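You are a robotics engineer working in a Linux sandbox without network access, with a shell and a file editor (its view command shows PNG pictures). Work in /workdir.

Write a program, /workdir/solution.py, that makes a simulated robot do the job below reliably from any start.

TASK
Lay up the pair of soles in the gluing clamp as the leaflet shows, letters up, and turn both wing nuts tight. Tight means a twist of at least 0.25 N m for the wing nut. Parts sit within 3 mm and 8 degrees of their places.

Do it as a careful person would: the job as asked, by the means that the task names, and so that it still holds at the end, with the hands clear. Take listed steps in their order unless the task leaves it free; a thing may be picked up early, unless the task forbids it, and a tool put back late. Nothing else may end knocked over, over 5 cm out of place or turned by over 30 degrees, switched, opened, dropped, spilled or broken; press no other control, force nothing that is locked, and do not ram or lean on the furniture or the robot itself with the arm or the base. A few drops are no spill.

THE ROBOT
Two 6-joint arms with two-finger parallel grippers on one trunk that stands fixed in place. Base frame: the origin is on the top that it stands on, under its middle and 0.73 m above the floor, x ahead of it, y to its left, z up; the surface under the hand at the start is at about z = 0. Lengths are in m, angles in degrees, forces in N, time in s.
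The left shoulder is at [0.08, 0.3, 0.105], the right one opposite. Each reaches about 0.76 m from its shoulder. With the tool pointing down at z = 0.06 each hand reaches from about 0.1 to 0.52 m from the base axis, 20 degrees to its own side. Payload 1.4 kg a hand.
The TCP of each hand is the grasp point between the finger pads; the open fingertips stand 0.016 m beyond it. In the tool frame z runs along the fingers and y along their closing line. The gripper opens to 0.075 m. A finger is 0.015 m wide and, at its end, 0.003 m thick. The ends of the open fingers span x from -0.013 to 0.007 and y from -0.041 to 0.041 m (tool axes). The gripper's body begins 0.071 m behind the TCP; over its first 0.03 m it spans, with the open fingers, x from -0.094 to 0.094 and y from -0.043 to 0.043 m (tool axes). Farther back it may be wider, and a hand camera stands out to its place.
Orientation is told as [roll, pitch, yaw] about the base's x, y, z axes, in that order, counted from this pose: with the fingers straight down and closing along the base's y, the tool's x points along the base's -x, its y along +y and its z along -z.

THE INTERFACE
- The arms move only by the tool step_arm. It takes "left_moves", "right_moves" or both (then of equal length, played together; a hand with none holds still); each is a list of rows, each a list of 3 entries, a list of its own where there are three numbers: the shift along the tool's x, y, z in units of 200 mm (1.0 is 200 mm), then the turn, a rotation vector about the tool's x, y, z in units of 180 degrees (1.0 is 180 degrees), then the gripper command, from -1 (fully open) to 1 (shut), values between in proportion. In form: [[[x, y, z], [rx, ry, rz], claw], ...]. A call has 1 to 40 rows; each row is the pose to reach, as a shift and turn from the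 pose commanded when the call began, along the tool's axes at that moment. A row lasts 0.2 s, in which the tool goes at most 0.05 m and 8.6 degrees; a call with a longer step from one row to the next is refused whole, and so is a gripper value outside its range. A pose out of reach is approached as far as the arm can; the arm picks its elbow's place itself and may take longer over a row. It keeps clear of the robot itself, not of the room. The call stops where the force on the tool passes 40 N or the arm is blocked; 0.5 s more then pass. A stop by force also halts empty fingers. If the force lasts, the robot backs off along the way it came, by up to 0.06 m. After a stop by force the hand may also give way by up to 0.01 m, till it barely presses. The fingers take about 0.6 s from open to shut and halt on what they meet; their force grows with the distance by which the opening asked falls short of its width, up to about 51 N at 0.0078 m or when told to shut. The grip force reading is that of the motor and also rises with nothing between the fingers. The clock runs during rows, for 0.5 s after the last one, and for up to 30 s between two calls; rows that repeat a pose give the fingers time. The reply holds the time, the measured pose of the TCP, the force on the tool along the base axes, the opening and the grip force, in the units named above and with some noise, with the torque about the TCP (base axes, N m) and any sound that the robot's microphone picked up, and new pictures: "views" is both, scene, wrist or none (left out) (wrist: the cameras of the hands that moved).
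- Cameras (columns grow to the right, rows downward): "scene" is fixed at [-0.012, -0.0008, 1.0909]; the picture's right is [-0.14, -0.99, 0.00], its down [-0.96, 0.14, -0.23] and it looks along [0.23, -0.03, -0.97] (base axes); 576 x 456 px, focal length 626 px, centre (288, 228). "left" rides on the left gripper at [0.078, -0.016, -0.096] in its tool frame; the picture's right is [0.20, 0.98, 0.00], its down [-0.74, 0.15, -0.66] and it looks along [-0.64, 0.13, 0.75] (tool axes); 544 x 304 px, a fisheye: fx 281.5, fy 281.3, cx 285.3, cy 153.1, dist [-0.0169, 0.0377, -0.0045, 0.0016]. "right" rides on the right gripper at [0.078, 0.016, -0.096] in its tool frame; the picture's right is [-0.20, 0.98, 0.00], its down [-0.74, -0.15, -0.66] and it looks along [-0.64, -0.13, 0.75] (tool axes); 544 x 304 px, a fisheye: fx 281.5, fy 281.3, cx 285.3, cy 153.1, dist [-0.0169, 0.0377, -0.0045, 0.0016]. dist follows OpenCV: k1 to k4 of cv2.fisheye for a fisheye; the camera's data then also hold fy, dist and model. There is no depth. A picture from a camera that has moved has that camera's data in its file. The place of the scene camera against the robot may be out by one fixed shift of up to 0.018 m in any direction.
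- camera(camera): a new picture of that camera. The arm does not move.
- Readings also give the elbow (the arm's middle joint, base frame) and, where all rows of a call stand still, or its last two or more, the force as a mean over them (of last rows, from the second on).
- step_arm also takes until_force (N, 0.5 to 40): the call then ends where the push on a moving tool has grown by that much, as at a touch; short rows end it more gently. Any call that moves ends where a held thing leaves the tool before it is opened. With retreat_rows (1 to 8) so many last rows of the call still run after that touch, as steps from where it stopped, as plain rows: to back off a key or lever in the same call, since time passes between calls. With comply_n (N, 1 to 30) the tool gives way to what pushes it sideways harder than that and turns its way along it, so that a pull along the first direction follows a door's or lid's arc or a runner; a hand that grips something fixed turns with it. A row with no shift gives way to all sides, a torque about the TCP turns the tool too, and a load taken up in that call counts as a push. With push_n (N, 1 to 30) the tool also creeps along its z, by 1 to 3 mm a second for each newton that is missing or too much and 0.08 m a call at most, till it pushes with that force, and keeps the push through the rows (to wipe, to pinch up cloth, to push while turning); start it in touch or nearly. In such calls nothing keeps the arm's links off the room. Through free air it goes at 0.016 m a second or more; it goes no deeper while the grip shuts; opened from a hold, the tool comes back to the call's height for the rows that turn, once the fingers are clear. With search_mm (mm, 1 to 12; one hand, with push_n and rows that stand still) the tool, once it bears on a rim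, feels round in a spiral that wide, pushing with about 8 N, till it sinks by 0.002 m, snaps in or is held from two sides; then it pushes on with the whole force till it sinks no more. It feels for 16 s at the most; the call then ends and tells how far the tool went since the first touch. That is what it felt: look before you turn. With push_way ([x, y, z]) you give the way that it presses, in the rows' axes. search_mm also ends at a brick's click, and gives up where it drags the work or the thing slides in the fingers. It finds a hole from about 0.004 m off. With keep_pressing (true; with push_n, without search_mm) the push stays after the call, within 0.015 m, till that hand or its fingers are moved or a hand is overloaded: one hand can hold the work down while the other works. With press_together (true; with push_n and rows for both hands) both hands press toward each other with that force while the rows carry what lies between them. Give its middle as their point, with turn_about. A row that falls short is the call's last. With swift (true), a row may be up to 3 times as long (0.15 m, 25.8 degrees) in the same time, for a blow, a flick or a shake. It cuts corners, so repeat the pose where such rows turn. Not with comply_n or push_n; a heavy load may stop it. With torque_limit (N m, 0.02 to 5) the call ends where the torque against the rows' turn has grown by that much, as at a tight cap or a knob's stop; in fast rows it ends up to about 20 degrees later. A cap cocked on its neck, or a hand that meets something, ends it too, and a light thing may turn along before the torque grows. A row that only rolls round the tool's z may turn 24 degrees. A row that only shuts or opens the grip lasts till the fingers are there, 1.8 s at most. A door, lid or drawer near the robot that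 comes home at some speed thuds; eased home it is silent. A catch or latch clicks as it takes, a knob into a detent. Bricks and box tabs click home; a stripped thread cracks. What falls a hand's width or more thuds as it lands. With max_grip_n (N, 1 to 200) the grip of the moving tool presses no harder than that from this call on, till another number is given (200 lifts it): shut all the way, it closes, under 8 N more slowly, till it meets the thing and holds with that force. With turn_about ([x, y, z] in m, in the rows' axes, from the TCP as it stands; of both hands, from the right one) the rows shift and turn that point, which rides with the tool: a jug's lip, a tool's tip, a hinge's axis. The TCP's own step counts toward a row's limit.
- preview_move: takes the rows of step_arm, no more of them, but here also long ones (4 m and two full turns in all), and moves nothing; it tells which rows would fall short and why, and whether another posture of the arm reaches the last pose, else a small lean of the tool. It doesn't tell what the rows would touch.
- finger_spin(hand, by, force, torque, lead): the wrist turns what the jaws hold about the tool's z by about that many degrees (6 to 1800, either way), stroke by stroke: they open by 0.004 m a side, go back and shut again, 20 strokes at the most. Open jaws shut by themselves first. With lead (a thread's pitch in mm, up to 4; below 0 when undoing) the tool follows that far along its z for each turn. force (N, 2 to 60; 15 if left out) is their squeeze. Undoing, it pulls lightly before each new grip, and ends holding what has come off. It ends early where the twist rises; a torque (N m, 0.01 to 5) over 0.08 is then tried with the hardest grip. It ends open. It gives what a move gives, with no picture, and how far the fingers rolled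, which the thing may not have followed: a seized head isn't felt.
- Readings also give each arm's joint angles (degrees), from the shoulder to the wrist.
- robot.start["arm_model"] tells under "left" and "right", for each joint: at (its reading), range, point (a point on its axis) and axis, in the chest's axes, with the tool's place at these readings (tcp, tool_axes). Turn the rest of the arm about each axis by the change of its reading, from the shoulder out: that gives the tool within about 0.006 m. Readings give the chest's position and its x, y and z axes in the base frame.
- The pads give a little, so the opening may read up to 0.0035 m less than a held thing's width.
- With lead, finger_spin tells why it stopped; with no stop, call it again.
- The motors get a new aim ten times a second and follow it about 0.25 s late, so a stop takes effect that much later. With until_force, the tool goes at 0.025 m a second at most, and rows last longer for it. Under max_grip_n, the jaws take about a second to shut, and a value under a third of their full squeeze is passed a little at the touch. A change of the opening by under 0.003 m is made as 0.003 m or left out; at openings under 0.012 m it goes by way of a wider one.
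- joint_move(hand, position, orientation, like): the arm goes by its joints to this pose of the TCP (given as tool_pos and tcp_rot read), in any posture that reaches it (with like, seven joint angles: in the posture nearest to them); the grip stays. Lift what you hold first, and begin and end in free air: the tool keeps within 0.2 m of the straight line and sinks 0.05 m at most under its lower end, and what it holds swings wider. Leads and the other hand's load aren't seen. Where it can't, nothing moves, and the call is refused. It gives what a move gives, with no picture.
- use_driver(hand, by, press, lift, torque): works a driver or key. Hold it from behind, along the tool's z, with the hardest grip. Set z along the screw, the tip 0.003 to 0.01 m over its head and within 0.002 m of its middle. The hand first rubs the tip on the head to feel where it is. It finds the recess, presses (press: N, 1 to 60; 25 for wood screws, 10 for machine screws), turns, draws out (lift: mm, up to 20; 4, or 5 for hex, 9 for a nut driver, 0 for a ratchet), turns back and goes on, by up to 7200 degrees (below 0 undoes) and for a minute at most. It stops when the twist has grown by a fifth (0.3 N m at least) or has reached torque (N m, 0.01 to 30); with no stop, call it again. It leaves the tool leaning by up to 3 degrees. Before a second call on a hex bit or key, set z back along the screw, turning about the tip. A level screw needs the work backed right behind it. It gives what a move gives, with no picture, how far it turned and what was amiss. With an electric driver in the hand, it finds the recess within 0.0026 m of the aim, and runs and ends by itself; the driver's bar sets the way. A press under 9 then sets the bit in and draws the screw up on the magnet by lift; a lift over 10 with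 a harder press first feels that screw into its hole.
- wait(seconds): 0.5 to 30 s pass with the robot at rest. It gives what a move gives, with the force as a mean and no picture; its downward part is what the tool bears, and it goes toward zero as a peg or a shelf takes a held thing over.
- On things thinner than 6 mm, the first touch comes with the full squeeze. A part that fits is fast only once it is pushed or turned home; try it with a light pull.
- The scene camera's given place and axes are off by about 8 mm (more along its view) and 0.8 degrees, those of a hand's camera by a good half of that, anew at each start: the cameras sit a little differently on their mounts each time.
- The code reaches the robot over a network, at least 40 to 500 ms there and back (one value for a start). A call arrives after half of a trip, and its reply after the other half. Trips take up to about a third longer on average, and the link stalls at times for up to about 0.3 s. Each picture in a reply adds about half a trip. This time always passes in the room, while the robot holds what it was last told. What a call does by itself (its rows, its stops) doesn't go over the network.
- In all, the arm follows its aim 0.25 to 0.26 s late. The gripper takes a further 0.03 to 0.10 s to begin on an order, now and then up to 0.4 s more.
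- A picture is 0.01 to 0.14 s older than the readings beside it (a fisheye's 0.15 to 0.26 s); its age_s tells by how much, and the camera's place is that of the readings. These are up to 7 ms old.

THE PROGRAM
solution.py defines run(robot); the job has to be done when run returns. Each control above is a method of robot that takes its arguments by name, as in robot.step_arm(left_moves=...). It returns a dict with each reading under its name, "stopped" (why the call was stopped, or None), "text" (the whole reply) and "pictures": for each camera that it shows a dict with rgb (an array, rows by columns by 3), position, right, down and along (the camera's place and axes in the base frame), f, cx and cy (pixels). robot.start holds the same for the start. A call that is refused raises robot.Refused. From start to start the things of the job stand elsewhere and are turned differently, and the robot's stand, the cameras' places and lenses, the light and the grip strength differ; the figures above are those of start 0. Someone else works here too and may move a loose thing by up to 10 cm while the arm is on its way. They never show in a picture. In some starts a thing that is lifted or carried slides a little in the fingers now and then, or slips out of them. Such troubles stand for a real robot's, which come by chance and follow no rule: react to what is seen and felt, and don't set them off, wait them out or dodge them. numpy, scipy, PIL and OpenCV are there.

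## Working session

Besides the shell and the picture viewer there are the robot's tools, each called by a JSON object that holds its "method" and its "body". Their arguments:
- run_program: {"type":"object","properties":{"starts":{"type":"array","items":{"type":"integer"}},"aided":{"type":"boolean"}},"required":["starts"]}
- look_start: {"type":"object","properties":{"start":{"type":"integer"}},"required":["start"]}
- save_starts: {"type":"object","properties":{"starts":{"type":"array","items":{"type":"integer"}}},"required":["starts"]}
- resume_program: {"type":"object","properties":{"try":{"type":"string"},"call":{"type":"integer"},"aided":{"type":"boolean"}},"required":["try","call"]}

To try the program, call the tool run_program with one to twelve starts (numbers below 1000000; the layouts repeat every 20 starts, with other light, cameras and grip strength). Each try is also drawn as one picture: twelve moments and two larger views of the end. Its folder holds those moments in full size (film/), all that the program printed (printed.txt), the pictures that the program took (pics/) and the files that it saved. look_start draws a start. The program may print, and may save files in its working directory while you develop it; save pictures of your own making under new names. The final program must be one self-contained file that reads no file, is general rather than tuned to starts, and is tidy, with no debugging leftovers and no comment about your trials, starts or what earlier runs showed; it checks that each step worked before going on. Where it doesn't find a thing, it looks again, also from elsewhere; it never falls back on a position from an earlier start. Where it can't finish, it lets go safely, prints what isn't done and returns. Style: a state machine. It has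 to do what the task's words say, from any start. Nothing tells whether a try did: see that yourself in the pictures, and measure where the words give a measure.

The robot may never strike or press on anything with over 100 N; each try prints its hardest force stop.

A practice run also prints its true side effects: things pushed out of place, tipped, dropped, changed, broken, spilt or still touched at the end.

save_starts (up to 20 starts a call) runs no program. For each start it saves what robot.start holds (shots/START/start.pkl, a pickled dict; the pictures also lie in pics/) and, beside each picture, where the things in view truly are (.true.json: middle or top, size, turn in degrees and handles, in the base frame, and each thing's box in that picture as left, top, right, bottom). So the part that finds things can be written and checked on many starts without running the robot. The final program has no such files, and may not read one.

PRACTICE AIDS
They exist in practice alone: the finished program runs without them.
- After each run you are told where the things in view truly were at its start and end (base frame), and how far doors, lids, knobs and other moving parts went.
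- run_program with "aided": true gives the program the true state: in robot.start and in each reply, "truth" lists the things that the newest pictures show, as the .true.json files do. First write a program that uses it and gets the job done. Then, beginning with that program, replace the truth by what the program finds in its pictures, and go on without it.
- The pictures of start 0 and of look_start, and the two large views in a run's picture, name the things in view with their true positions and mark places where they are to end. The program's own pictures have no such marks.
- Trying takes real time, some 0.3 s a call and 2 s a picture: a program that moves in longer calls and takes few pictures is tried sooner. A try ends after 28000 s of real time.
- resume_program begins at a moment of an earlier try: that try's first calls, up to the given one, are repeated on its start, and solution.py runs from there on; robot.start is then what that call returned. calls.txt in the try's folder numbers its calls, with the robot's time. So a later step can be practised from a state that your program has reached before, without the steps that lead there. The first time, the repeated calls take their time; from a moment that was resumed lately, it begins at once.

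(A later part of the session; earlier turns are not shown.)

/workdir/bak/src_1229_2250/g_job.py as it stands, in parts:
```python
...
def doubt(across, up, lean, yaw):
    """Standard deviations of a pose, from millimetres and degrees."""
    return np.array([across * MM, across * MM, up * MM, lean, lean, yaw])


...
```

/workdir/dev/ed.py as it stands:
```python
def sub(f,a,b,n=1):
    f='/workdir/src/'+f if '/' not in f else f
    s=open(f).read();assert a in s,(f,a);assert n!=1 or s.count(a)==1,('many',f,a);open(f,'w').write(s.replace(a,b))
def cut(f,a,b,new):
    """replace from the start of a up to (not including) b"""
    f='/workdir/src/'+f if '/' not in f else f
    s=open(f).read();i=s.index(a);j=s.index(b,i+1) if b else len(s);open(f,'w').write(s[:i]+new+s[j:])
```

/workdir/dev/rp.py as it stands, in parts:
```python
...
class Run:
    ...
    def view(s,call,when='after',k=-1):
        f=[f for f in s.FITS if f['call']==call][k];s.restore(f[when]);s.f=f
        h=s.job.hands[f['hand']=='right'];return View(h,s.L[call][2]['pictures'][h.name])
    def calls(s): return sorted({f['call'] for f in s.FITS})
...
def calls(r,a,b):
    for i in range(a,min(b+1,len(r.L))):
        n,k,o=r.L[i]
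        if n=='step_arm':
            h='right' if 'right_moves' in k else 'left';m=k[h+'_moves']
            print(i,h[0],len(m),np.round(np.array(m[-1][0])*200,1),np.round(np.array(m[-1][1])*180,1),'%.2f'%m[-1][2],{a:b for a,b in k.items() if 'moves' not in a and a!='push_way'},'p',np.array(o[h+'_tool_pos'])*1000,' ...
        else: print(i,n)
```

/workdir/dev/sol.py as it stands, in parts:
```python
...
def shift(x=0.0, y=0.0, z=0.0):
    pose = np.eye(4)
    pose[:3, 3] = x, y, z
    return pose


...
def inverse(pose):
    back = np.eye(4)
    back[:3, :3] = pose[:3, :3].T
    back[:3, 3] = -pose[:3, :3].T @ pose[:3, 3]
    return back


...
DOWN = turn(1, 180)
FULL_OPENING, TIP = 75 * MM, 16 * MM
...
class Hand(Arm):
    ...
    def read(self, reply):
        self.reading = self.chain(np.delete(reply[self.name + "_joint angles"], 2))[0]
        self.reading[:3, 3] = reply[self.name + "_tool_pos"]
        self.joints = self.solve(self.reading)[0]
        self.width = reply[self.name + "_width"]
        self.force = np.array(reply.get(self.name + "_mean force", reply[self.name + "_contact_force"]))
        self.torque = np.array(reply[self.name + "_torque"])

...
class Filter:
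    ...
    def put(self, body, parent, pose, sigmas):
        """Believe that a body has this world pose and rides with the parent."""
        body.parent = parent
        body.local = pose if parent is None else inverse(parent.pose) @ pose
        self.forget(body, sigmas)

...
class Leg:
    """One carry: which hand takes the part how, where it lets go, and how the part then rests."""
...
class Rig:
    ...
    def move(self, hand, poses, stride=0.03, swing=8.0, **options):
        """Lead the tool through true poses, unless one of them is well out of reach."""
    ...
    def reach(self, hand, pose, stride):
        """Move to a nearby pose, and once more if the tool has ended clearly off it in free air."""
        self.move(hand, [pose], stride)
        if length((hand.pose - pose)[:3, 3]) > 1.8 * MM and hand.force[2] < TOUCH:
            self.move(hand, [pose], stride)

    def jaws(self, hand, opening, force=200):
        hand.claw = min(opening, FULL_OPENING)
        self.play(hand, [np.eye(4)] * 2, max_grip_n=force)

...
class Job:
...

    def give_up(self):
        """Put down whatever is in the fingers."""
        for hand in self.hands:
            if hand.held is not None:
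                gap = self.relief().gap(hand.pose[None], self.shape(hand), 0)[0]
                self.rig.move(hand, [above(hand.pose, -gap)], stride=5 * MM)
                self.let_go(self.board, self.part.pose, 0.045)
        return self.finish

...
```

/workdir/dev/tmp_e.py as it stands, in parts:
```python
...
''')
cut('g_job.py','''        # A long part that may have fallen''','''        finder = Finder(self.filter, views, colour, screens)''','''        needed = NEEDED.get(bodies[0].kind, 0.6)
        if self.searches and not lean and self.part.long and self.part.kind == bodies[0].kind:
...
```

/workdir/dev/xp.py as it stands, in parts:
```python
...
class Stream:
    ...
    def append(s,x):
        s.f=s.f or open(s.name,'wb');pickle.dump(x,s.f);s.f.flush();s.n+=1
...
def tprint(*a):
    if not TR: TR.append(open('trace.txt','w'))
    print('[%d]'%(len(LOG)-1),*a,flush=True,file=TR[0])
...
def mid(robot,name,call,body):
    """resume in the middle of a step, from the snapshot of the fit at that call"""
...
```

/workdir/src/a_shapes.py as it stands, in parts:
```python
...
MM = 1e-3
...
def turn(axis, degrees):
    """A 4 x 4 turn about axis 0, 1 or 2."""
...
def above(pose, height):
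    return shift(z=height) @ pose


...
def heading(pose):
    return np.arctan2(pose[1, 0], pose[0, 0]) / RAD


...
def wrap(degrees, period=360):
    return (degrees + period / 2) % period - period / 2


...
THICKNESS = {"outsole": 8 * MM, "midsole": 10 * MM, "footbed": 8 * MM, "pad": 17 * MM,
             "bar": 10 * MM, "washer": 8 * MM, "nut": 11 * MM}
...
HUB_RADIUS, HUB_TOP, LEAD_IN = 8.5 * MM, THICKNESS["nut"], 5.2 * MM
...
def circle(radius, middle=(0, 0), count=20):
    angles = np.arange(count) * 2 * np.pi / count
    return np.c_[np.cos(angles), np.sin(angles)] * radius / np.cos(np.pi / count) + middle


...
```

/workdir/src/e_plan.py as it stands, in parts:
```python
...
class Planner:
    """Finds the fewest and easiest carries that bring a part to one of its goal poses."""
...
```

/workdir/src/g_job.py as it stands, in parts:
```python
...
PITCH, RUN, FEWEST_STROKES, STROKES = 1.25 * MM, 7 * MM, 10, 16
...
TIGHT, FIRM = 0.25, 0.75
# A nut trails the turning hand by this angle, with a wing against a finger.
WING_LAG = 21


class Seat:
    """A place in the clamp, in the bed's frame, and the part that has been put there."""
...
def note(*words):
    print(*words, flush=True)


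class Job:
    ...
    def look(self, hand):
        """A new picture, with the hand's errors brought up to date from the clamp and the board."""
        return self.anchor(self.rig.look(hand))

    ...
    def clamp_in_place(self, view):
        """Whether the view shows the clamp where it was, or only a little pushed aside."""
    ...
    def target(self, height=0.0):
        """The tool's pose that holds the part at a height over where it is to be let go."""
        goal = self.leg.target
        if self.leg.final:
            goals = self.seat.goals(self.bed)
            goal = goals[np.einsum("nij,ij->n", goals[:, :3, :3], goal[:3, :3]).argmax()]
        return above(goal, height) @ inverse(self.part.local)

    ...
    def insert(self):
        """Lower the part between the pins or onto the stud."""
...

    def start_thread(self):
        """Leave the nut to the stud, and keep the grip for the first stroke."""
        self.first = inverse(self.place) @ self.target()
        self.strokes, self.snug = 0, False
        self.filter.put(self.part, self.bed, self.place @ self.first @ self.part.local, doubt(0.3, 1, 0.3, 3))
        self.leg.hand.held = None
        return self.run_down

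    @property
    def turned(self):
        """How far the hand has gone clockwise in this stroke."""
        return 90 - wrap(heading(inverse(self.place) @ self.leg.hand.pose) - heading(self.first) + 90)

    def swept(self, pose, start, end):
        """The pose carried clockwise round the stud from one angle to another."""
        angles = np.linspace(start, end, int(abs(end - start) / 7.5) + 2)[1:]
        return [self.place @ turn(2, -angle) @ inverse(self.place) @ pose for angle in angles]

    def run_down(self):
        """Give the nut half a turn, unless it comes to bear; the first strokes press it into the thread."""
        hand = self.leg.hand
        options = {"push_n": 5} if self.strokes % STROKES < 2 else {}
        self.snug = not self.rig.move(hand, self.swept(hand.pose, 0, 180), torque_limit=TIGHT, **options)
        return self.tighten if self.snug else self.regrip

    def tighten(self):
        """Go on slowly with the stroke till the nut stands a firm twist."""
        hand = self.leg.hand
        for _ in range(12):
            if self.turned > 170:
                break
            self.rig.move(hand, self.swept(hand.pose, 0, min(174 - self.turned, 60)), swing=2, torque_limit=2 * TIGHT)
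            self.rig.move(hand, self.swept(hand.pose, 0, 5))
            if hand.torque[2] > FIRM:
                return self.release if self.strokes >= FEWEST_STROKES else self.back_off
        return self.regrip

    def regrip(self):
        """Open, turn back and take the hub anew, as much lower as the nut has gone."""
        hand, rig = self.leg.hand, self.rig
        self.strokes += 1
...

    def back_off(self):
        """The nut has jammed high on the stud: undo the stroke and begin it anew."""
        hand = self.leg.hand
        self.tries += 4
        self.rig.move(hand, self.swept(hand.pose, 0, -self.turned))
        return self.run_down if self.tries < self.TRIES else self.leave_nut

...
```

View /workdir/tmp/a.png

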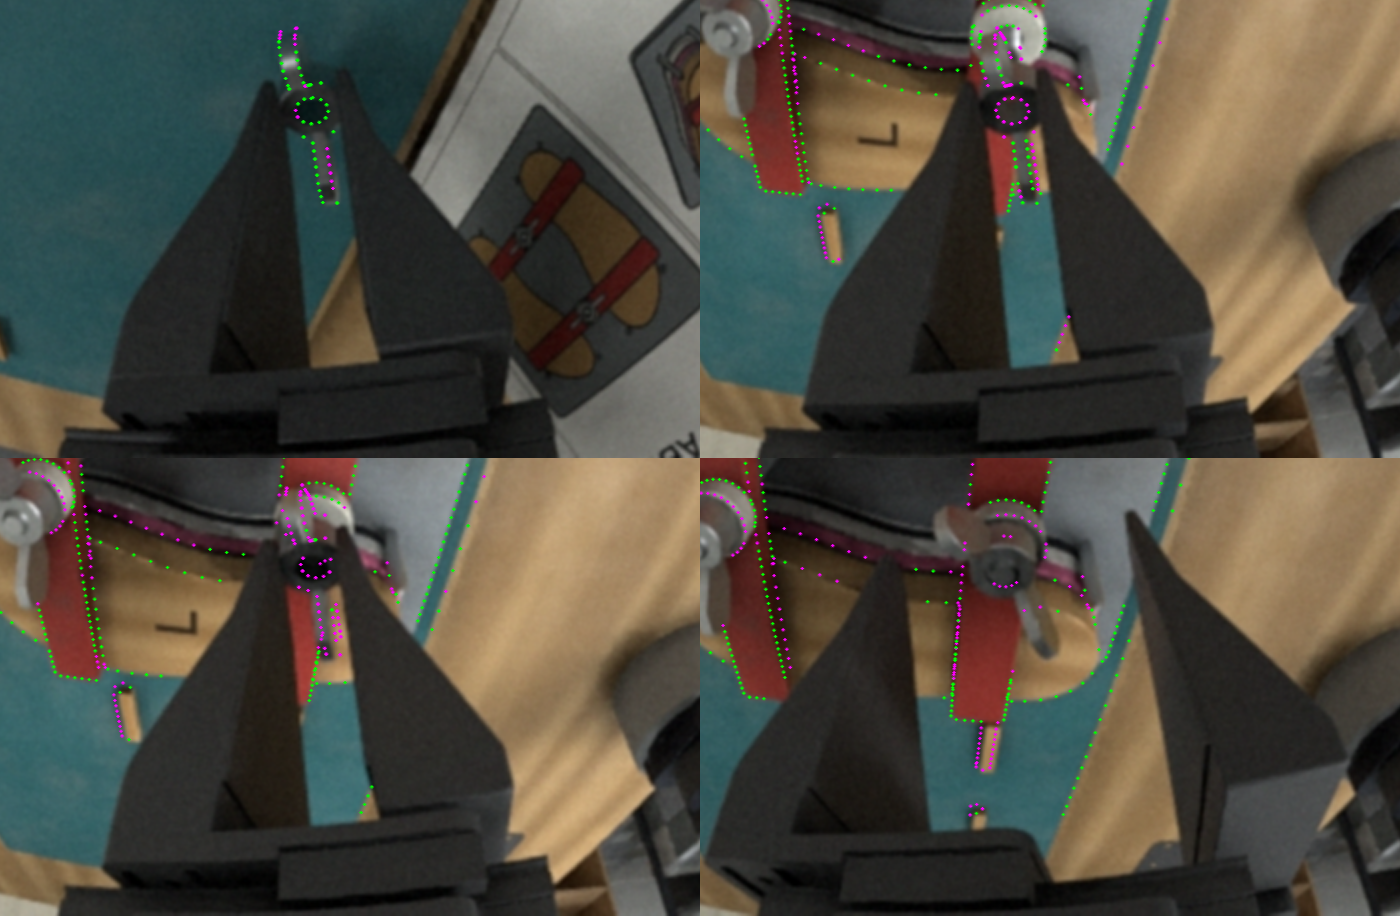

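```bash
cd /workdir; ls runs/*/fits.pkl | wc -l; ls runs/*/fits.pkl | sed 's/runs.//; s/.fits.pkl//' | tr '\n' ' '; sed -n 120,146p src/a_shapes.py; sed -n 240,272p src/a_shapes.py; grep -n -A22 "def side_grasps" src/e_plan.py; df -h . | tail -1
```

```text
82
020_start4 021_start20 021_start21 021_start29 021_start35 021_start38 021_start39 022_start4 023_start42 023_start43 023_start45 023_start46 023_start47 023_start48 024_start46 025_start46 026_start46 027_start100 027_start102 027_start103 027_start105 027_start107 027_start108 027_start109 027_start115 028_start101 028_start104 028_start106 028_start110 028_start111 028_start112 028_start113 028_start114 028_start116 028_start117 028_start118 028_start119 029_start104 030_start200 030_start201 030_start202 030_start203 030_start205 030_start206 030_start207 030_start208 030_start209 030_start210 030_start211 030_start212 031_start205 032_start205 034_start320 034_start322 034_start323 034_start324 034_start325 034_start326 034_start327 034_start328 034_start329 034_start330 034_start335 034_start339 036_start411 038_start411 039_start500 039_start501 039_start502 039_start503 039_start506 039_start507 039_start508 039_start509 039_start513 039_start514 039_start516 039_start517 041_start604 041_start608 041_start609 041_start611 
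TABLE_Z, BOARD_Z, BATTEN_Z = 0.0, 10 * MM, 17 * MM
BOARD_SIZE = np.array([330, 880]) * MM
PLATE, PIN_TOP, STUD_TOP = 8 * MM, 47 * MM, 78 * MM
STUD_X, SOLE_Y, GROOVE_DEPTH = 42 * MM, 51.8 * MM, 3 * MM
THICKNESS = {"outsole": 8 * MM, "midsole": 10 * MM, "footbed": 8 * MM, "pad": 17 * MM,
             "bar": 10 * MM, "washer": 8 * MM, "nut": 11 * MM}
FOAM = ("midsole", "footbed")
GLUED = ("outsole", *FOAM)
SOLES = (*GLUED, "pad")
PINS = np.array([(77, 19.5), (61, 78), (-77, 33.5), (-77, 73.5)]) * MM
LEFT_SOLE = np.array([
    (82.9, -16.1), (82.5, -7.3), (79.3, 1.1), (74.5, 8.6), (68.7, 15.4), (61.9, 21.2),
    (54.2, 25.8), (46.0, 29.3), (37.4, 31.6), (28.6, 33.0), (19.6, 33.3), (10.7, 32.9),
    (1.8, 31.9), (-7.0, 30.6), (-15.9, 29.3), (-24.8, 28.3), (-33.6, 27.3), (-42.6, 26.7),
    (-51.5, 26.4), (-60.4, 25.3), (-68.9, 22.6), (-76.0, 17.3), (-80.8, 9.8), (-82.5, 1.1),
    (-80.4, -7.6), (-75.1, -14.7), (-67.5, -19.4), (-58.9, -21.5), (-50.0, -21.7), (-41.0, -21.0),
    (-32.2, -19.8), (-23.3, -18.9), (-14.4, -18.7), (-5.5, -19.7), (3.2, -21.7), (11.8, -24.3),
    (20.3, -27.1), (28.8, -29.8), (37.5, -31.9), (46.3, -33.0), (55.3, -33.4), (64.2, -32.6),
    (72.7, -29.9), (79.5, -24.3),
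]) * MM
WING = np.array([(7, 1), (16, 4), (24, 12), (24.5, 19), (21, 23), (15, 22.5), (7, 10)]) * MM
HUB_RADIUS, HUB_TOP, LEAD_IN = 8.5 * MM, THICKNESS["nut"], 5.2 * MM
BATTEN_X = np.array([-99, -3]) * MM
BATTEN_Y = np.array([-371, -273, -175, 175, 273, 371]) * MM



def build(kind, side, squash=1.0):
    """The prisms of a thing, whose origin is the middle of its underside; foam narrows in a grip."""
    if kind == "board":
        return [Prism([oblong(BOARD_SIZE - 10 * MM)], BOARD_Z - 0.01 * MM, BOARD_Z, "mat", step=12 * MM),
                Prism([oblong(BOARD_SIZE)], 0, BOARD_Z - 0.01 * MM, "table", step=1)] + [
            Prism([oblong((8 * MM, 44 * MM)) + (x, y)], BOARD_Z, BATTEN_Z, "wood")
            for x in BATTEN_X for y in BATTEN_Y]
    if kind == "bed":
        pins = [Prism([circle(3 * MM, pin * [1, y], 12)], PLATE, PIN_TOP - 3 * MM, "metal")
                for pin in PINS for y in (1, -1)]
        studs = [Prism([circle(4 * MM, (x, 0), 16)], PLATE, STUD_TOP - 0.5 * MM, "metal")
                 for x in (STUD_X, -STUD_X)]
        return [Prism([oblong((0.2, 0.2), 8 * MM)], 0, PLATE, "steel", step=4 * MM)] + pins + studs
    if kind == "nut":
        hub = Prism([circle(HUB_RADIUS), circle(4 * MM, count=12)[::-1]], 0, HUB_TOP, "zinc", step=2 * MM)
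        return [hub] + [Prism([WING], -1.7 * MM, 1.7 * MM, "zinc", place=turn(2, yaw) @ turn(0, 90),
                              step=2 * MM) for yaw in (0, 180)]
    high = THICKNESS[kind]
    hole = circle(4.5 * MM, count=16)[::-1]
    if kind == "washer":
        return [Prism([circle(11 * MM, count=32), hole], 0, high, "white", step=2 * MM)]
    if kind == "bar":
        return [Prism([oblong((169.4 * MM, 19.9 * MM)), hole], 0, high, "red", step=3 * MM)]
    ring = sole_outline(side) * [1, squash]
    if kind == "pad":
        inner, outer = STUD_X - 10.5 * MM, STUD_X + 10.5 * MM
        return [Prism([ring], 0, high - GROOVE_DEPTH, "wood")] + [
            Prism([slab(ring, *span)], high - GROOVE_DEPTH, high, "wood")
            for span in ((-1, -outer), (-inner, inner), (outer, 1))]
    return [Prism([ring], 0, high, {"outsole": "black", "midsole": "white", "footbed": "pink"}[kind])]


77:def side_grasps(part):
78-    """Grasps from above, by two opposite sides."""
79-    flips, pitches = (0, 180), (0, -10, 10, -20, 20, -30, 30)
80-    if part.kind == "washer":
81-        return [Grasp(pinch(0, 0, 2 * MM, yaw, pitch), 22 * MM, abs(pitch) / 8)
82-                for yaw in range(0, 360, 30) for pitch in pitches]
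83-    if part.kind == "bar":
84-        return [Grasp(pinch(x, 0, 2 * MM, yaw, pitch), 20 * MM, abs(pitch) / 8 + abs(x) * 100, final=x == 0)
85-                for x in (0, -35 * MM, 35 * MM) for yaw in flips for pitch in pitches]
86-    if part.kind == "nut":
87-        return [Grasp(pinch(0, 0, 2.5 * MM, yaw, pitch), 2 * HUB_RADIUS, abs(pitch) / 8, final=pitch == 0)
88-                for yaw in flips for pitch in pitches]
89-    # Each place has its x, y, slant and width; the heel and the ball serve where the waist is hemmed in.
90-    height, waist = 2 * MM, [(-30, 2.6, 4.8, 51), (-24, 3.1, 4.8, 51), (-18, 3.6, 4, 51)]
91-    if part.kind == "pad":
92-        height, waist = 3 * MM, [(-30, 1.5, 2, 55), (-24, 1.5, 2, 55), (-15, 1.3, 1, 55)]
93-    return [Grasp(pinch(x * MM, y * MM * part.side, height, yaw + slant * part.side, pitch), width * MM,
94-                  pitch ** 2 / 40 + abs(x + 24) / 12 + yaw / 180 + 10 * spare, final=not spare)
95-            for spare, places in enumerate((waist, [(-50, 2.3, 3, 50), (33, 0.7, -11, 63)]))
96-            for x, y, slant, width in places for yaw in flips for pitch in pitches]
97-
98-
99-def face_grasps(part):
/dev/vda        252G   16G   66G  19% /
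```

```bash
cd /workdir/dev; export OMP_NUM_THREADS=1 OPENBLAS_NUM_THREADS=1; cat > nutstat.py <<'E'
from rp import *
import sys
for d in sorted(glob.glob('/workdir/runs/*/fits.pkl')):
    name=d.split('/')[-2]
    if name[:3] not in sys.argv[1:]: continue
    try: r=Run(name)
    except Exception as e: continue
    L=r.L
    starts=[i for i,(n,k,o) in enumerate(L) if n=='step_arm' and 'torque_limit' in k and 'push_n' in k and L[i-1][0]=='camera']
    for s in starts:
        try: v=r.view(s-1,'before',0)
        except IndexError: continue
        h=v.hand;nut=h.held
        if nut is None: continue
        felt=inverse(nut.local)[2,3]*1e3
        v=r.view(s-1);seen=inverse(nut.local)[:3,3]*1e3
        prev=[c for c in r.calls() if c<s-1][-1];r.view(prev);before=inverse(nut.local)[2,3]*1e3 if h.held is nut else np.nan
        ws=[];rise=[];i=s;T=[]
        while i<len(L) and not (L[i][0]=='step_arm' and i>s+3 and any(len(m) and m[-1][0][2]*200<-20 for kk,m in L[i][1].items() if 'moves' in kk)):
            n,k,o=L[i]
            if n=='step_arm' and h.name+'_moves' in k:
                if 'max_grip_n' in k and k[h.name+'_moves'][-1][2]>.99: ws.append(o[h.name+'_width']*1e3);z0=o[h.name+'_tool_pos'][2];rise=[];T=[]
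                elif ws and k[h.name+'_moves'][-1][2]>.99: rise.append((o[h.name+'_tool_pos'][2]-z0)*1e3);T.append(o[h.name+'_torque'][2])
            i+=1
        print(name,h.name[0],'before %.1f felt %.1f seen'%(before,felt),np.round(seen,1),'w0 %.1f'%(L[s][2][h.name+'_width']*1e3),'n',len(ws),'w',np.round(ws[-3:],1),'rise',np.round(rise,1),'T',T[2::2],flush=True)
E
timeout 560 python3 nutstat.py 030 034 039 041 028
```

```text
028_start101 r before 18.0 felt 18.0 seen [-0.   0.4 18. ] w0 15.7 n 13 w [15. 15. 15.] rise [0.5 0.5] T []
028_start101 r before 17.0 felt 17.0 seen [-0.9 -0.1 17. ] w0 15.7 n 13 w [15.  15.  15.7] rise [0.3 0.3] T []
028_start106 r before 18.4 felt 19.8 seen [ 2.5  0.1 19.8] w0 15.7 n 13 w [15.1 15.1 14.8] rise [ 0.  -0.1] T []
028_start106 r before 18.2 felt 19.7 seen [ 2.   0.2 19.7] w0 15.7 n 12 w [15.1 15.1 15.1] rise [-1.6 -1.5 -1.6 -1.5 -1.5] T [0.36, 1.03]
028_start110 r before 17.7 felt 17.7 seen [-0.3  0.5 17.7] w0 15.8 n 13 w [15.2 15.2 15.2] rise [0.  0.  0.1 0. ] T [0.3]
028_start110 r before 19.0 felt 19.0 seen [ 0.7 -0.  19. ] w0 15.8 n 12 w [15.2 15.2 15.2] rise [-2.2 -3.6 -3.6 -4.3 -4.6] T [0.36, 1.05]
028_start111 r before 17.7 felt 19.8 seen [ 3.3  1.1 19.8] w0 15.8 n 13 w [14.9 14.9 15.2] rise [0.7 0.4] T []
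028_start111 r before 18.3 felt 20.8 seen [-0.9 -1.6 20.8] w0 15.8 n 12 w [15.2 15.2 15.2] rise [-0.9 -1.7 -1.8 -2.5 -2.5] T [0.49, 0.86]
028_start112 r before 18.5 felt 18.5 seen [-0.2 -0.9 18.5] w0 15.5 n 13 w [15.2 15.2 15.2] rise [0.1 0. ] T []
028_start112 r before 19.4 felt 21.2 seen [-1.6 -1.5 21.2] w0 15.9 n 13 w [15.2 15.2 15.2] rise [ 0.  -0.5] T []
028_start113 r before 19.4 felt 20.3 seen [ 2.8  0.5 20.3] w0 15.6 n 13 w [15.  15.  14.7] rise [0.5 0.3 0.7 0.7] T [0.27]
028_start113 r before 18.7 felt 20.1 seen [-2.6 -0.3 20.1] w0 15.6 n 13 w [15.2 15.  15. ] rise [1.9 2. ] T []
028_start114 r before 18.1 felt 19.1 seen [-2.3 -0.7 19.1] w0 15.6 n 13 w [14.9 14.9 14.9] rise [0.5 0.7 2.7 2.7] T [0.36]
028_start114 l before 17.6 felt 17.6 seen [ 1.  -0.1 17.7] w0 15.6 n 12 w [15.1 15.1 15.1] rise [0.4 1.1 1.1 2.1 2.1 4.8 4.8] T [0.46, 0.73, 0.8]
028_start117 r before 18.4 felt 18.4 seen [-0.7 -0.4 18.4] w0 15.8 n 13 w [15.2 15.2 15.2] rise [-0.4 -0.5] T []
028_start117 r before 18.1 felt 18.1 seen [-0.4  0.  18.1] w0 15.8 n 12 w [15.2 15.2 15.2] rise [-1.3 -0.6 -0.6 -0.2 -0.1] T [0.36, 1.1]
028_start118 r before 17.3 felt 18.5 seen [ 3.6  1.  18.5] w0 15.6 n 13 w [15. 15. 15.] rise [-0.2 -0.2  1.2  1.2] T [0.29]
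028_start118 r before 19.7 felt 22.7 seen [ 3.   0.6 22.7] w0 15.6 n 12 w [15. 15. 15.] rise [0.6 1.3 1.3 2.1 2. ] T [0.46, 0.81]
028_start119 r before 17.3 felt 17.3 seen [-0.  -0.7 17.3] w0 15.7 n 12 w [15.2 15.2 15.2] rise [-2.1 -3.5 -3.5 -4.1 -4. ] T [0.37, 0.91]
028_start119 r before 18.0 felt 18.0 seen [-0.1 -0.3 18. ] w0 15.7 n 12 w [15.2 15.2 15.2] rise [-2.9 -3.8 -3.8 -4.2 -4.5] T [0.4, 1.03]
030_start200 r before 18.9 felt 18.8 seen [-1.  -0.6 18.8] w0 15.8 n 13 w [15.3 15.1 15.4] rise [0.3 0.1] T []
030_start200 r before 17.4 felt 19.8 seen [ 1.9  0.7 19.8] w0 15.8 n 12 w [15.3 15.3 15.3] rise [ 0.2  0.2  0.  -0.1  0. ] T [0.6, 0.81]
030_start203 r before 18.0 felt 18.0 seen [-1.1 -1.2 18. ] w0 16.0 n 12 w [15.2 15.2 15.2] rise [-2.5 -4.1 -4.1 -4.2 -4.1] T [0.37, 1.1]
030_start211 r before 18.3 felt 19.1 seen [-1.7 -1.  19.1] w0 15.9 n 13 w [15.3 15.  15. ] rise [ 0.  -0.1] T []
030_start211 r before 19.4 felt 21.6 seen [-2.5 -0.7 21.6] w0 15.9 n 12 w [15. 15. 15.] rise [-1.8 -2.5 -2.4 -1.9 -1.9] T [0.39, 0.81]
034_start320 r before 17.4 felt 18.7 seen [ 1.6  0.1 18.7] w0 15.9 n 13 w [15.1 15.1 15.1] rise [0.4 0.3] T []
034_start320 r before 17.8 felt 20.5 seen [ 1.8  0.3 20.5] w0 15.9 n 13 w [15.1 15.1 15.4] rise [0. 0.] T []
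034_start322 r before 18.7 felt 18.7 seen [-0.9 -0.8 18.7] w0 15.9 n 12 w [15.1 15.1 15.1] rise [2.  1.8 1.9 0.9 0.9] T [0.37, 0.89]
034_start322 r before 17.8 felt 17.8 seen [-0.3 -0.8 17.8] w0 15.9 n 12 w [15.4 15.4 15.1] rise [1.9 1.5 1.4] T [0.93]
034_start323 r before 17.7 felt 18.3 seen [ 1.4  1.  18.3] w0 15.7 n 13 w [15.1 15.1 15.4] rise [0.2 0.3] T []
034_start323 r before 19.4 felt 20.7 seen [ 0.8 -1.8 20.7] w0 15.9 n 12 w [15.1 15.1 15.1] rise [-1.4 -2.3 -2.4 -4.2 -4.5] T [0.45, 0.85]
034_start324 r before 17.5 felt 18.5 seen [ 0.1 -1.4 18.5] w0 15.7 n 12 w [15. 15. 15.] rise [-2.3 -3.5 -3.4 -2.7 -2.3] T [0.41, 0.79]
034_start324 r before 18.2 felt 18.5 seen [-0.  -2.2 18.5] w0 15.7 n 12 w [15. 15. 15.] rise [-1.1 -2.4 -2.5 -3.5 -3.5 -3.4 -3.3] T [0.44, 0.73, 0.79]
034_start325 r before 19.3 felt 20.1 seen [ 1.   1.3 20.1] w0 15.8 n 12 w [15.1 15.1 15.1] rise [-1.1 -0.3 -0.1] T [0.77]
034_start325 r before 17.8 felt 19.6 seen [ 1.6  0.6 19.6] w0 15.8 n 12 w [15.1 15.1 15.1] rise [-1.1 -0.4 -0.4 -0.3 -0.2] T [0.43, 0.99]
034_start326 r before 17.3 felt 17.3 seen [-0.6 -0.7 17.3] w0 15.6 n 13 w [15.3 15.3 15.3] rise [ 0.1  0.  -0.3 -0.4] T [0.23]
034_start326 r before 18.2 felt 18.2 seen [-0.3  0.  18.2] w0 15.6 n 12 w [15.3 15.3 15.3] rise [-1.4 -1.7 -1.6 -1.7 -2. ] T [0.35, 1.02]
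034_start327 r before 18.1 felt 18.1 seen [ 1.1 -0.7 18.1] w0 15.6 n 12 w [15.2 15.2 15.2] rise [0.5 1.4 1.4 2.1 2. ] T [0.39, 0.93]
034_start327 r before 17.4 felt 17.4 seen [ 0.  -0.8 17.4] w0 15.6 n 12 w [15.2 15.2 15.2] rise [0.2 1.1 1.1 1.4 1.6] T [0.53, 1.0]
034_start328 r before 18.8 felt 18.8 seen [ 0.6 -0.8 18.8] w0 15.8 n 12 w [15.2 15.4 15.2] rise [-0.3 -0.7 -0.3 -0.9 -0.6 -0.7 -0.8] T [0.23, 0.46, 0.96]
034_start328 r before 19.8 felt 23.3 seen [ 2.1  0.6 23.3] w0 15.7 n 12 w [15.  14.9 14.6] rise [-0.6 -0.9 -0.5 -0.3 -0.2] T [0.41, 0.88]
034_start329 l before 19.0 felt 19.0 seen [ 1.6  1.  19. ] w0 15.8 n 12 w [15.2 15.2 15.2] rise [-1.4 -0.3 -0.3  0.7  0.8] T [0.31, 0.79]
034_start329 r before 18.9 felt 20.9 seen [-2.8 -0.3 20.9] w0 15.8 n 12 w [15.  15.2 15. ] rise [-2.3 -2.1 -2.1 -1.  -0.9] T [0.33, 0.91]
034_start330 r before 17.3 felt 17.3 seen [-0.1  1.  17.3] w0 15.6 n 13 w [15.2 15.2 15.2] rise [0.5 0.4] T []
034_start330 r before 19.1 felt 19.1 seen [ 1.3 -0.9 19.1] w0 15.6 n 12 w [15.2 15.2 15.2] rise [-0.2 -0.9 -0.9 -3.2 -3.4] T [0.56, 0.86]
034_start335 r before 17.6 felt 19.1 seen [-1.7 -0.4 19.1] w0 15.6 n 13 w [15.2 15.2 15.2] rise [0.3 0.3 2.4 2.3] T [0.28]
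034_start335 r before 18.5 felt 19.6 seen [-0.2 -0.5 19.6] w0 15.6 n 12 w [15.2 15.2 15.2] rise [ 0.4 -0.2 -0.3 -3.4 -3.7 -2.2 -2.4] T [0.59, 0.74, 0.81]
034_start339 r before 18.1 felt 18.1 seen [-1.6 -0.7 18.1] w0 15.7 n 13 w [15.2 15.2 15.1] rise [ 0.1  0.  -0.1 -0.1] T [0.32]
034_start339 r before 17.6 felt 20.3 seen [ 0.5 -1.  20.3] w0 15.7 n 12 w [15.2 15.2 15.1] rise [-2.2 -3.9 -4.1 -4.4 -4.2] T [0.33, 1.01]
039_start500 r before 18.5 felt 19.8 seen [ 1.7  0.1 19.8] w0 15.7 n 13 w [15.1 15.1 15.1] rise [0.2 0.2] T []
039_start500 r before 18.5 felt 21.5 seen [ 1.9  0.1 21.5] w0 15.7 n 12 w [15.1 15.1 15.1] rise [0.2 0.3 0.4 0.7 1.  1.9 2. ] T [0.41, 0.62, 0.89]
039_start501 r before 17.2 felt 17.2 seen [ 1.5  0.8 17.2] w0 15.7 n 13 w [15.4 15.2 15.2] rise [0.1 0.1 0.4 0.4] T [0.26]
039_start501 r before 18.5 felt 19.3 seen [-2.6 -0.8 19.3] w0 15.7 n 12 w [15.2 15.2 15.2] rise [2.3 2.1 2.1 1.8 1.6] T [0.44, 1.07]
039_start502 r before 18.2 felt 18.2 seen [ 0.2 -0.8 18.2] w0 16.0 n 13 w [15.2 15.2 15.2] rise [0.2 0.1 0.8 1.1] T [0.89]
039_start502 r before 18.0 felt 18.0 seen [ 0.4  0.1 18. ] w0 16.0 n 12 w [15.2 15.2 15.2] rise [2.  1.9 1.9 1.3 1.1] T [0.47, 1.01]
039_start503 r before 18.2 felt 18.2 seen [-0.6 -1.1 18.2] w0 15.8 n 12 w [15.1 15.1 15.1] rise [-2.5 -3.8 -3.8 -4.2 -4.2] T [0.41, 0.92]
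039_start503 r before 17.9 felt 21.0 seen [-1.9 -1.1 21. ] w0 15.8 n 12 w [15.  15.1 15. ] rise [-2.7 -3.4 -3.4 -3.1 -3. ] T [0.39, 0.88]
039_start506 r before 18.6 felt 20.7 seen [-2.7 -0.9 20.7] w0 15.7 n 13 w [14.8 14.8 14.8] rise [ 0.2  0.2  0.  -0.1] T [0.31]
039_start506 r before 17.8 felt 17.8 seen [-1.7 -0.8 17.8] w0 15.7 n 12 w [15.1 15.1 15.1] rise [-1.4 -1.6 -1.6 -1.4 -1.4] T [0.38, 0.96]
039_start508 r before 18.7 felt 19.8 seen [-1.8 -1.  19.8] w0 15.7 n 13 w [15.4 15.  15. ] rise [0.3 0.4] T []
039_start508 r before 18.1 felt 21.1 seen [ 1.5  0.8 21.1] w0 15.7 n 12 w [15. 15. 15.] rise [-0.2 -0.4 -0.4 -0.2  0.1] T [0.5, 0.89]
039_start509 l before 18.8 felt 20.6 seen [ 3.7  0.9 20.6] w0 15.9 n 13 w [15.1 14.9 14.9] rise [ 0.  -0.2] T []
039_start513 r before 17.8 felt 17.8 seen [ 1.3  0.6 17.8] w0 15.7 n 13 w [15.4 15.  15.4] rise [0.1 0. ] T []
039_start513 r before 18.8 felt 18.8 seen [-0.7  0.7 18.8] w0 15.7 n 12 w [15.4 15.  15.4] rise [0.7 0.8 0.8 0.7 0.7] T [0.39, 1.02]
039_start516 r before 18.0 felt 18.0 seen [-0.7 -0.7 18. ] w0 15.5 n 12 w [15.2 15.2 15.2] rise [ 0.9 -0.2 -0.2 -1.  -1. ] T [0.41, 1.2]
039_start516 r before 17.3 felt 19.3 seen [ 2.4  0.6 19.3] w0 15.5 n 12 w [15.2 15.2 15.2] rise [ 0.8  0.   0.  -1.  -1.1] T [0.34, 1.01]
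039_start517 r before 18.4 felt 18.4 seen [-0.6 -0.3 18.4] w0 15.7 n 13 w [15. 15. 15.] rise [ 0.2  0.2 -0.3 -0.6] T [0.19]
039_start517 r before 18.2 felt 18.2 seen [ 0.1 -0.2 18.2] w0 15.7 n 12 w [15.4 15.4 15.4] rise [-1.2 -0.3 -0.2  0.   0. ] T [0.41, 0.98]
041_start604 r before 19.7 felt 21.5 seen [ 1.5  1.  21.3] w0 15.8 n 13 w [15.  15.  14.7] rise [ 0.  -0.2 -0.4 -0.4] T [0.24]
041_start604 r before 18.8 felt 20.4 seen [-3.7 -1.  20.4] w0 15.8 n 12 w [14.9 15.  14.9] rise [-1.4 -2.  -2.2 -2.9 -2.8 -1.9 -1.9] T [0.44, 0.69, 0.82]
041_start608 r before 19.3 felt 21.1 seen [ 2.4  0.4 21.1] w0 15.7 n 13 w [15. 15. 15.] rise [0.1 0.  0.4 0.5] T [0.16]
041_start608 r before 19.2 felt 23.6 seen [ 2.4  1.2 23.6] w0 15.7 n 14 w [15.  12.9  0. ] rise [] T []
041_start609 l before 18.9 felt 20.8 seen [ 0.9  0.1 20.7] w0 15.8 n 12 w [14.9 15.1 14.9] rise [-0.7  0.3  0.4  1.4  1.3] T [0.45, 0.81]
041_start609 r before 17.4 felt 17.4 seen [-0.5 -0.6 17.4] w0 15.8 n 12 w [15.3 15.3 15.3] rise [-3.  -3.  -2.9 -1.6 -1.3] T [0.38, 1.0]
041_start611 r before 17.4 felt 17.8 seen [-1.8 -1.2 17.8] w0 15.8 n 13 w [15.2 15.2 15.2] rise [0.2 0.3] T []
041_start611 r before 18.9 felt 21.1 seen [-3.  -0.8 21.1] w0 15.8 n 12 w [15.2 15.  15. ] rise [-0.7 -1.5 -1.6 -1.2 -0.9] T [0.44, 0.85]
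```

```bash
cd /workdir; cp -r src bak/src_1230_2300; cat dev/ed.py; cat > tmp/e1.py <<'E'
import sys; sys.path.insert(0,'/workdir/dev')
from ed import *
f='g_job.py'
sub(f,'''# A nut trails the turning hand by this angle, with a wing against a finger.
WING_LAG = 21
''','''# A nut trails the turning hand by this angle, with a wing against a finger.
WING_LAG = 21
# The tool's height over a nut's underside while it turns the nut, and the openings that tell of a grip on the hub.
HUB_GRIP, HUB_NARROWEST, HUB_WIDEST = TIP + 3 * MM, 12 * MM, 18.5 * MM
''')
cut(f,'    def start_thread(self):','    def back_off(self):','''    def start_thread(self):
        """Leave the nut to the stud, and keep the grip for the first stroke."""
        self.first = inverse(self.place) @ self.target()
        self.strokes, self.snug = 0, False
        self.filter.put(self.part, self.bed, self.place @ self.first @ self.part.local, doubt(0.3, 1, 0.3, 3))
        self.first[2, 3], self.leg.hand.held = HUB_GRIP, None
        return self.run_down

    @property
    def turned(self):
        """How far the hand has gone clockwise in this stroke."""
        return 90 - wrap(heading(inverse(self.place) @ self.leg.hand.pose) - heading(self.first) + 90)

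    def swept(self, pose, start, end):
        """The pose carried clockwise round the stud from one angle to another."""
        angles = np.linspace(start, end, int(abs(end - start) / 7.5) + 2)[1:]
        return [self.place @ turn(2, -angle) @ inverse(self.place) @ pose for angle in angles]

    def run_down(self):
        """Turn the nut to the end of the stroke, unless it comes to bear; the first strokes press it into the thread."""
        hand = self.leg.hand
        options = {"push_n": 5} if self.strokes % STROKES < 2 else {}
        free = self.rig.move(hand, self.swept(hand.pose, 0, 180 - max(self.turned, 0)), torque_limit=TIGHT, **options)
        if hand.width < HUB_NARROWEST:
            return self.seek_hub
        self.snug = not free
        return self.tighten if self.snug else self.regrip

    def tighten(self):
        """Go on slowly with the stroke till the nut stands a firm twist."""
        hand = self.leg.hand
        for _ in range(12):
            if self.turned > 170:
                break
            self.rig.move(hand, self.swept(hand.pose, 0, min(174 - self.turned, 60)), swing=2, torque_limit=2 * TIGHT)
            if hand.width > HUB_NARROWEST:
                self.rig.move(hand, self.swept(hand.pose, 0, 5))
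            if hand.width <= HUB_NARROWEST:
                return self.seek_hub
            if hand.torque[2] > FIRM:
                return self.release if self.strokes >= FEWEST_STROKES else self.back_off
        return self.regrip

    def take_hub(self, angle):
        """Turn the open hand to an angle of the stroke and close it; tells whether it holds the nut by the hub."""
        hand, rig = self.leg.hand, self.rig
        sink = RUN if self.snug and self.strokes > FEWEST_STROKES else min(self.strokes % STROKES * PITCH / 2, RUN)
        rig.move(hand, self.swept(above(self.place @ self.first, -sink), self.turned, angle))
        if self.strokes % 3 == 0:
            self.look(hand)
        rig.reach(hand, above(self.place @ turn(2, -angle) @ self.first, -sink), 3 * MM)
        rig.jaws(hand, 0)
        return HUB_NARROWEST < hand.width < HUB_WIDEST

    def regrip(self):
        """Open, turn back and take the hub anew, as much lower as the nut has gone."""
        self.strokes += 1
        self.rig.jaws(self.leg.hand, 0.06)
        if self.strokes == 2 * STROKES:
            return self.leave_nut
        if not self.take_hub(0):
            return self.seek_hub
        return self.tighten if self.snug else self.run_down

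    def seek_hub(self):
        """The fingers have come off the hub or have missed it: feel round for it between the wings."""
        hand, rig, start = self.leg.hand, self.rig, self.turned
        note("The fingers lost the nut's hub")
        self.tries += 4
        for back in (15, 50, -20, 85, -55, 15) * (self.tries < self.TRIES):
            if hand.width <= HUB_NARROWEST:
                # They have shut over the hub, and must not be opened between the wings.
                rig.move(hand, [above(hand.pose, Planner.LIFT)], stride=5 * MM)
                self.first[2, 3] -= 2 * MM
            elif hand.width < 2 * WASHER_RADIUS:
                self.first[2, 3] += 2 * MM
            rig.jaws(hand, FULL_OPENING)
            self.clamp_in_place(self.look(hand))
            if self.take_hub((start - back) % 180):
                return self.tighten if self.snug else self.run_down
        return self.leave_nut

''')
sub('a_shapes.py','circle(11 * MM, count=32)','circle(WASHER_RADIUS, count=32)')
sub('a_shapes.py','HUB_RADIUS, HUB_TOP, LEAD_IN = 8.5 * MM, THICKNESS["nut"], 5.2 * MM','HUB_RADIUS, HUB_TOP, LEAD_IN, WASHER_RADIUS = 8.5 * MM, THICKNESS["nut"], 5.2 * MM, 11 * MM')
E
python3 tmp/e1.py; grep -n "LIFT" src/e_plan.py | head -3; grep -n "22 \* MM" src/*.py
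```

```text
def sub(f,a,b,n=1):
    f='/workdir/src/'+f if '/' not in f else f
    s=open(f).read();assert a in s,(f,a);assert n!=1 or s.count(a)==1,('many',f,a);open(f,'w').write(s.replace(a,b))
def cut(f,a,b,new):
    """replace from the start of a up to (not including) b"""
    f='/workdir/src/'+f if '/' not in f else f
    s=open(f).read();i=s.index(a);j=s.index(b,i+1) if b else len(s);open(f,'w').write(s[:i]+new+s[j:])
124:    LEG, LIFT, DRAW = 12.0, 20 * MM, 30 * MM
133:    def costs(self, poses, margins, allowed=True, moves=(shift(z=LIFT),)):
src/e_plan.py:81:        return [Grasp(pinch(0, 0, 2 * MM, yaw, pitch), 22 * MM, abs(pitch) / 8)
src/e_plan.py:102:    for x, angle in itertools.product((0, -22 * MM, 22 * MM) if part.long else (0,), (-90, 90)):
src/g_job.py:7:SKY = BOARD_Z + STUD_TOP + 22 * MM
```

```bash
cd /workdir; cat > tmp/e2.py <<'E'
import sys; sys.path.insert(0,'/workdir/dev')
from ed import *
f='g_job.py'
sub(f,'self.strokes, self.snug = 0, False\n        self.filter','self.strokes, self.misses, self.snug = 0, 0, False\n        self.filter')
cut(f,'    def run_down(self):','    def give_up(self):','''    def run_down(self):
        """Turn the nut to the stroke's end, unless it comes to bear; the first strokes press it into the thread."""
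        hand = self.leg.hand
        options = {"push_n": 5} if self.strokes % STROKES < 2 else {}
        free = self.rig.move(hand, self.swept(hand.pose, 0, 180 - self.turned), torque_limit=TIGHT, **options)
        if hand.width < HUB_NARROWEST:
            return self.seek_hub
        self.snug = not free
        return self.tighten if self.snug else self.regrip

    def tighten(self):
        """Go on slowly with the stroke till the nut stands a firm twist."""
        hand = self.leg.hand
        for _ in range(12):
            if self.turned > 170:
                break
            self.rig.move(hand, self.swept(hand.pose, 0, min(174 - self.turned, 60)), swing=2, torque_limit=2 * TIGHT)
            if hand.width >= HUB_NARROWEST:
                self.rig.move(hand, self.swept(hand.pose, 0, 5))
            if hand.width < HUB_NARROWEST:
                return self.seek_hub
            if hand.torque[2] > FIRM:
                return self.release if self.strokes >= FEWEST_STROKES else self.back_off
        return self.regrip

    def open_round_nut(self, opening=0.06):
        """Open the fingers wider than the wings; shut ones are first lifted out from between them."""
        hand = self.leg.hand
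        if hand.width < HUB_NARROWEST:
            self.rig.move(hand, [above(hand.pose, 25 * MM)], stride=5 * MM)
        self.rig.jaws(hand, opening)

    def take_hub(self, angle):
        """Turn the open hand to an angle of the stroke and close it on the hub, as much lower as the nut has gone."""
        hand, rig = self.leg.hand, self.rig
        sink = RUN if self.snug and self.strokes > FEWEST_STROKES else min(self.strokes % STROKES * PITCH / 2, RUN)
        rig.move(hand, self.swept(above(self.place @ self.first, -sink), self.turned, angle))
        if self.strokes % 3 == 0:
            self.look(hand)
        rig.reach(hand, above(self.place @ turn(2, -angle) @ self.first, -sink), 3 * MM)
        rig.jaws(hand, 0)
        if not HUB_NARROWEST <= hand.width < HUB_WIDEST:
            return self.seek_hub
        return self.tighten if self.snug else self.run_down

    def regrip(self):
        """Open and turn back for the next stroke."""
        self.strokes += 1
        if self.strokes == 2 * STROKES:
            return self.leave_nut
        self.open_round_nut()
        return self.take_hub(0)

    def seek_hub(self):
        """The fingers have shut over the hub, on the washer or on the wings: try again a little farther round."""
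        hand, angle = self.leg.hand, (self.turned - 35) % 180
        note("The fingers are off the nut's hub")
        self.misses += 1
        if self.misses > 10:
            return self.leave_nut
        if hand.width < 2 * WASHER_RADIUS:
            self.first[2, 3] += -2 * MM if hand.width < HUB_NARROWEST else 2 * MM
        self.open_round_nut(FULL_OPENING)
        self.clamp_in_place(self.look(hand))
        return self.take_hub(angle)

    def back_off(self):
        """The nut has jammed high on the stud: undo the stroke and begin it anew."""
        hand = self.leg.hand
        self.tries += 4
        self.rig.move(hand, self.swept(hand.pose, 0, -self.turned))
        return self.run_down if self.tries < self.TRIES else self.leave_nut

    def leave_nut(self):
        """The thread has not taken the nut: look where it is."""
        note("The nut did not run down the stud")
        self.open_round_nut()
        return self.search

    def release(self):
        """Let go of the tight nut."""
        hand = self.leg.hand
        pose = above(self.place, -RUN) @ turn(2, heading(inverse(self.place) @ hand.pose) + WING_LAG)
        self.open_round_nut()
        self.filter.put(self.part, self.bed, pose, doubt(0.3, 0.5, 0.3, 3))
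        self.rig.move(hand, [above(hand.pose, 0.03)], stride=8 * MM)
        self.seat.part = self.part
        return self.choose

''')
sub('e_plan.py','pitch), 22 * MM, abs(pitch) / 8)','pitch), 2 * WASHER_RADIUS, abs(pitch) / 8)')
E
python3 tmp/e2.py; python3 dev/build.py; awk 'length>120' dev/sol.py; grep -n -A28 "def settle" src/d_find.py; grep -n -A14 "def put" src/c_vision.py; cat dev/truth.py | head -30
```

```text
169:    def settle(self, bodies, parent, lean, scout, needed):
170-        """Of the scout's candidates for these bodies, place the one that the views support best."""
171-        start, best = self.filter.state(), (0.0, None, None)
172-        found = [(score, body, pose) for body in {body.side: body for body in bodies}.values()
173-                 for score, pose in scout.candidates(body, lean)[:24 if body.kind == "nut" else 5]]
174-        twins = [twin.pose for twin in self.filter.bodies if twin.known and twin.kind == bodies[0].kind]
175-        for score, body, pose in sorted(found, key=lambda entry: -entry[0]):
176-            if score > max(0.15, best[0] - 0.9) and all(length((pose - twin)[:2, 3]) > 18 * MM for twin in twins):
177-                share = self.support(body, parent, pose, lean or 5 * (tilt(pose) > 30))
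178-                if share > needed and share + score > best[0]:
179-                    best = share + score, body, self.filter.state()
180-                self.filter.restore(start)
181-        if best[1] is not None:
182-            self.filter.restore(best[2])
183-        return best[1]
184-
185-
186-def apart(body, first, second):
187-    """Whether a body takes up clearly different room in two poses."""
188-    ours, theirs = carry(first, body.points[::3]), carry(second, body.points)
189-    return length(ours[:, None] - theirs).min(1).max() > 5 * MM
190-
191-
256:    def put(self, body, parent, pose, sigmas):
257-        """Believe that a body has this world pose and rides with the parent."""
258-        body.parent = parent
259-        body.local = pose if parent is None else inverse(parent.pose) @ pose
260-        self.forget(body, sigmas)
261-
262-    def travelled(self, hand, degrees):
263-        """What is known of a joint's play fades as the joint moves."""
264-        play = np.arange(self.size)[hand.slot][PLAY]
265-        kept = 0.9 * np.exp(-np.abs(degrees) / 15)
266-        hand.errors[PLAY] *= kept
267-        self.covariance[play] *= kept[:, None]
268-        self.covariance[:, play] *= kept
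269-        self.covariance[play, play] += (1 - kept ** 2) * PLAY_SIGMA ** 2
270-
from viz import *
import json,glob
def layout(s):
    out=[]
    for f in sorted(glob.glob(f'/workdir/shots/{s}/pics/*.true.json')):
        d=json.load(open(f)); d=d if isinstance(d,list) else d.get('things',d.get('truth'))
        for t in d:
            if not any(t['name']==o['name'] and np.allclose(t['centre'],o['centre'],atol=.003) for o in out): out.append(t)
    return out
KIND={'outsole':'outsole','midsole':'midsole','footbed':'footbed','pad':'pad','bar':'bar','washer':'washer','nut':'nut','clamp bed':'bed','board':'board'}
def kind_of(t):
    k=[v for n,v in KIND.items() if t['name'].endswith(n)]
    if not k: return None,0
    return k[0],(1 if 'left' in t['name'] else -1 if 'right' in t['name'] else 0)
def pose_of(t):
    k,side=kind_of(t);c=t['centre'];z=t['foot_top_z'][0]
    if k=='bed': return flat(c[0],c[1],.01,t['yaw']+90)
    if k=='board': return flat(c[0],c[1],0,t['yaw']+90)
    if k=='nut' and t['tilt']>45: return flat(*c[:2],.0185,t['yaw'])@turn(0,90)@shift(z=-.0115)@turn(2,14)
    return flat(c[0],c[1],z,t['yaw'])
def bodies_of(T):
    out=[]
    for t in T:
        k,side=kind_of(t)
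        if k: out.append((Body(k,k,side),pose_of(t)))
    if not any(b.kind=='board' for b,_ in out):
        c=[t for t in T if t['name']=='black left outsole'][0]['centre'];out.append((Body('board','board'),flat(c[0]+.052,c[1]-.174,0,0)))
    return out
```

```bash
cd /workdir; cat > solution.py <<'E'
import os; os.environ['OMP_NUM_THREADS']=os.environ['OPENBLAS_NUM_THREADS']='1'
import sys; sys.path.insert(0,'/workdir/dev')
from xp import *
def body(job,r):
    h=job.hands[1]
    for x in job.hands: x.read(r.start);x.aim=x.reading
    h.claw=0
    job.part=[p for p in job.parts if p not in job.laid][0];job.leg=Leg(h,None,None)
    job.first=inverse(job.place)@job.part.pose@shift(.0024,.0012,.0236)@turn(2,180)@DOWN
    job.strokes,job.snug=12,True
    tprint('turned',job.turned,'width',h.width)
    job.run(job.seek_hub)
def run(robot): mid(robot,'041_start608',673,body)
E
```

```text
(no output)
```

{"method": "resume_program", "body": {"try": "041_start608", "call": 680}}

```text
start 608: the program ran to its end; ended at 1433 s after 15 calls; force stops 0; side effects: none; picture: runs/042_start608/film.png
truly, at the start (base frame, m): steel clamp bed middle [0.293, -0.116, 0.049], turned -90.0 degrees; black left outsole middle [0.291, 0.058, 0.021], turned -3.0 degrees; white left midsole middle [0.291, -0.292, 0.022], turned 2.0 degrees; pink left footbed middle [0.291, 0.156, 0.021], turned -2.0 degrees; left wooden pressure pad middle [0.452, 0.212, 0.019], turned 90.0 degrees; black right outsole middle [0.291, -0.485, 0.021], turned 3.0 degrees; white right midsole middle [0.291, 0.257, 0.022], turned -2.0 degrees; pink right footbed middle [0.291, -0.387, 0.021], turned 2.0 degrees; right wooden pressure pad middle [0.455, -0.466, 0.019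], turned -101.0 degrees; red clamp bar middle [0.48, -0.011, 0.015], turned -90.0 degrees; white nylon washer middle [0.417, -0.049, 0.014], turned 40.0 degrees; red clamp bar middle [0.48, -0.221, 0.015], turned -90.0 degrees; white nylon washer middle [0.409, -0.115, 0.014], turned 83.0 degrees; wing nut middle [0.431, 0.004, 0.022], turned -90.0 degrees; wing nut middle [0.421, -0.281, 0.019], turned -50.0 degrees; teal work board middle [0.343, -0.116, 0.009], turned -90.0 degrees
truly, at the end (base frame, m): steel clamp bed middle [0.293, -0.116, 0.049], turned -90.0 degrees; black left outsole middle [0.293, -0.064, 0.022], turned 1.0 degrees; white left midsole middle [0.293, -0.065, 0.03], turned -1.0 degrees; pink left footbed middle [0.294, -0.065, 0.039], turned 0.0 degrees; left wooden pressure pad middle [0.294, -0.064, 0.052], turned -1.0 degrees; black right outsole middle [0.292, -0.168, 0.022], turned -1.0 degrees; white right midsole middle [0.292, -0.168, 0.03], turned -1.0 degrees; pink right footbed middle [0.292, -0.167, 0.039], turned 0.0 degrees; right wooden pressure pad middle [0.294, -0.167, 0.052], turned 0.0 degrees; red clamp bar middle [0.335, -0.116, 0.062], turned -90.0 degrees; white nylon washer middle [0.251, -0.116, 0.071], turned 67.0 degrees; red clamp bar middle [0.252, -0.116, 0.062], turned 89.0 degrees; white nylon washer middle [0.335, -0.116, 0.071], turned 63.0 degrees; wing nut middle [0.335, -0.117, 0.087], turned -78.0 degrees; wing nut middle [0.251, -0.116, 0.087], turned 161.0 degrees; teal work board middle [0.343, -0.116, 0.009], turned -90.0 degrees
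[673] The fingers are off the nut's hub
[688] The soles are laid up and both wing nuts are tight
```

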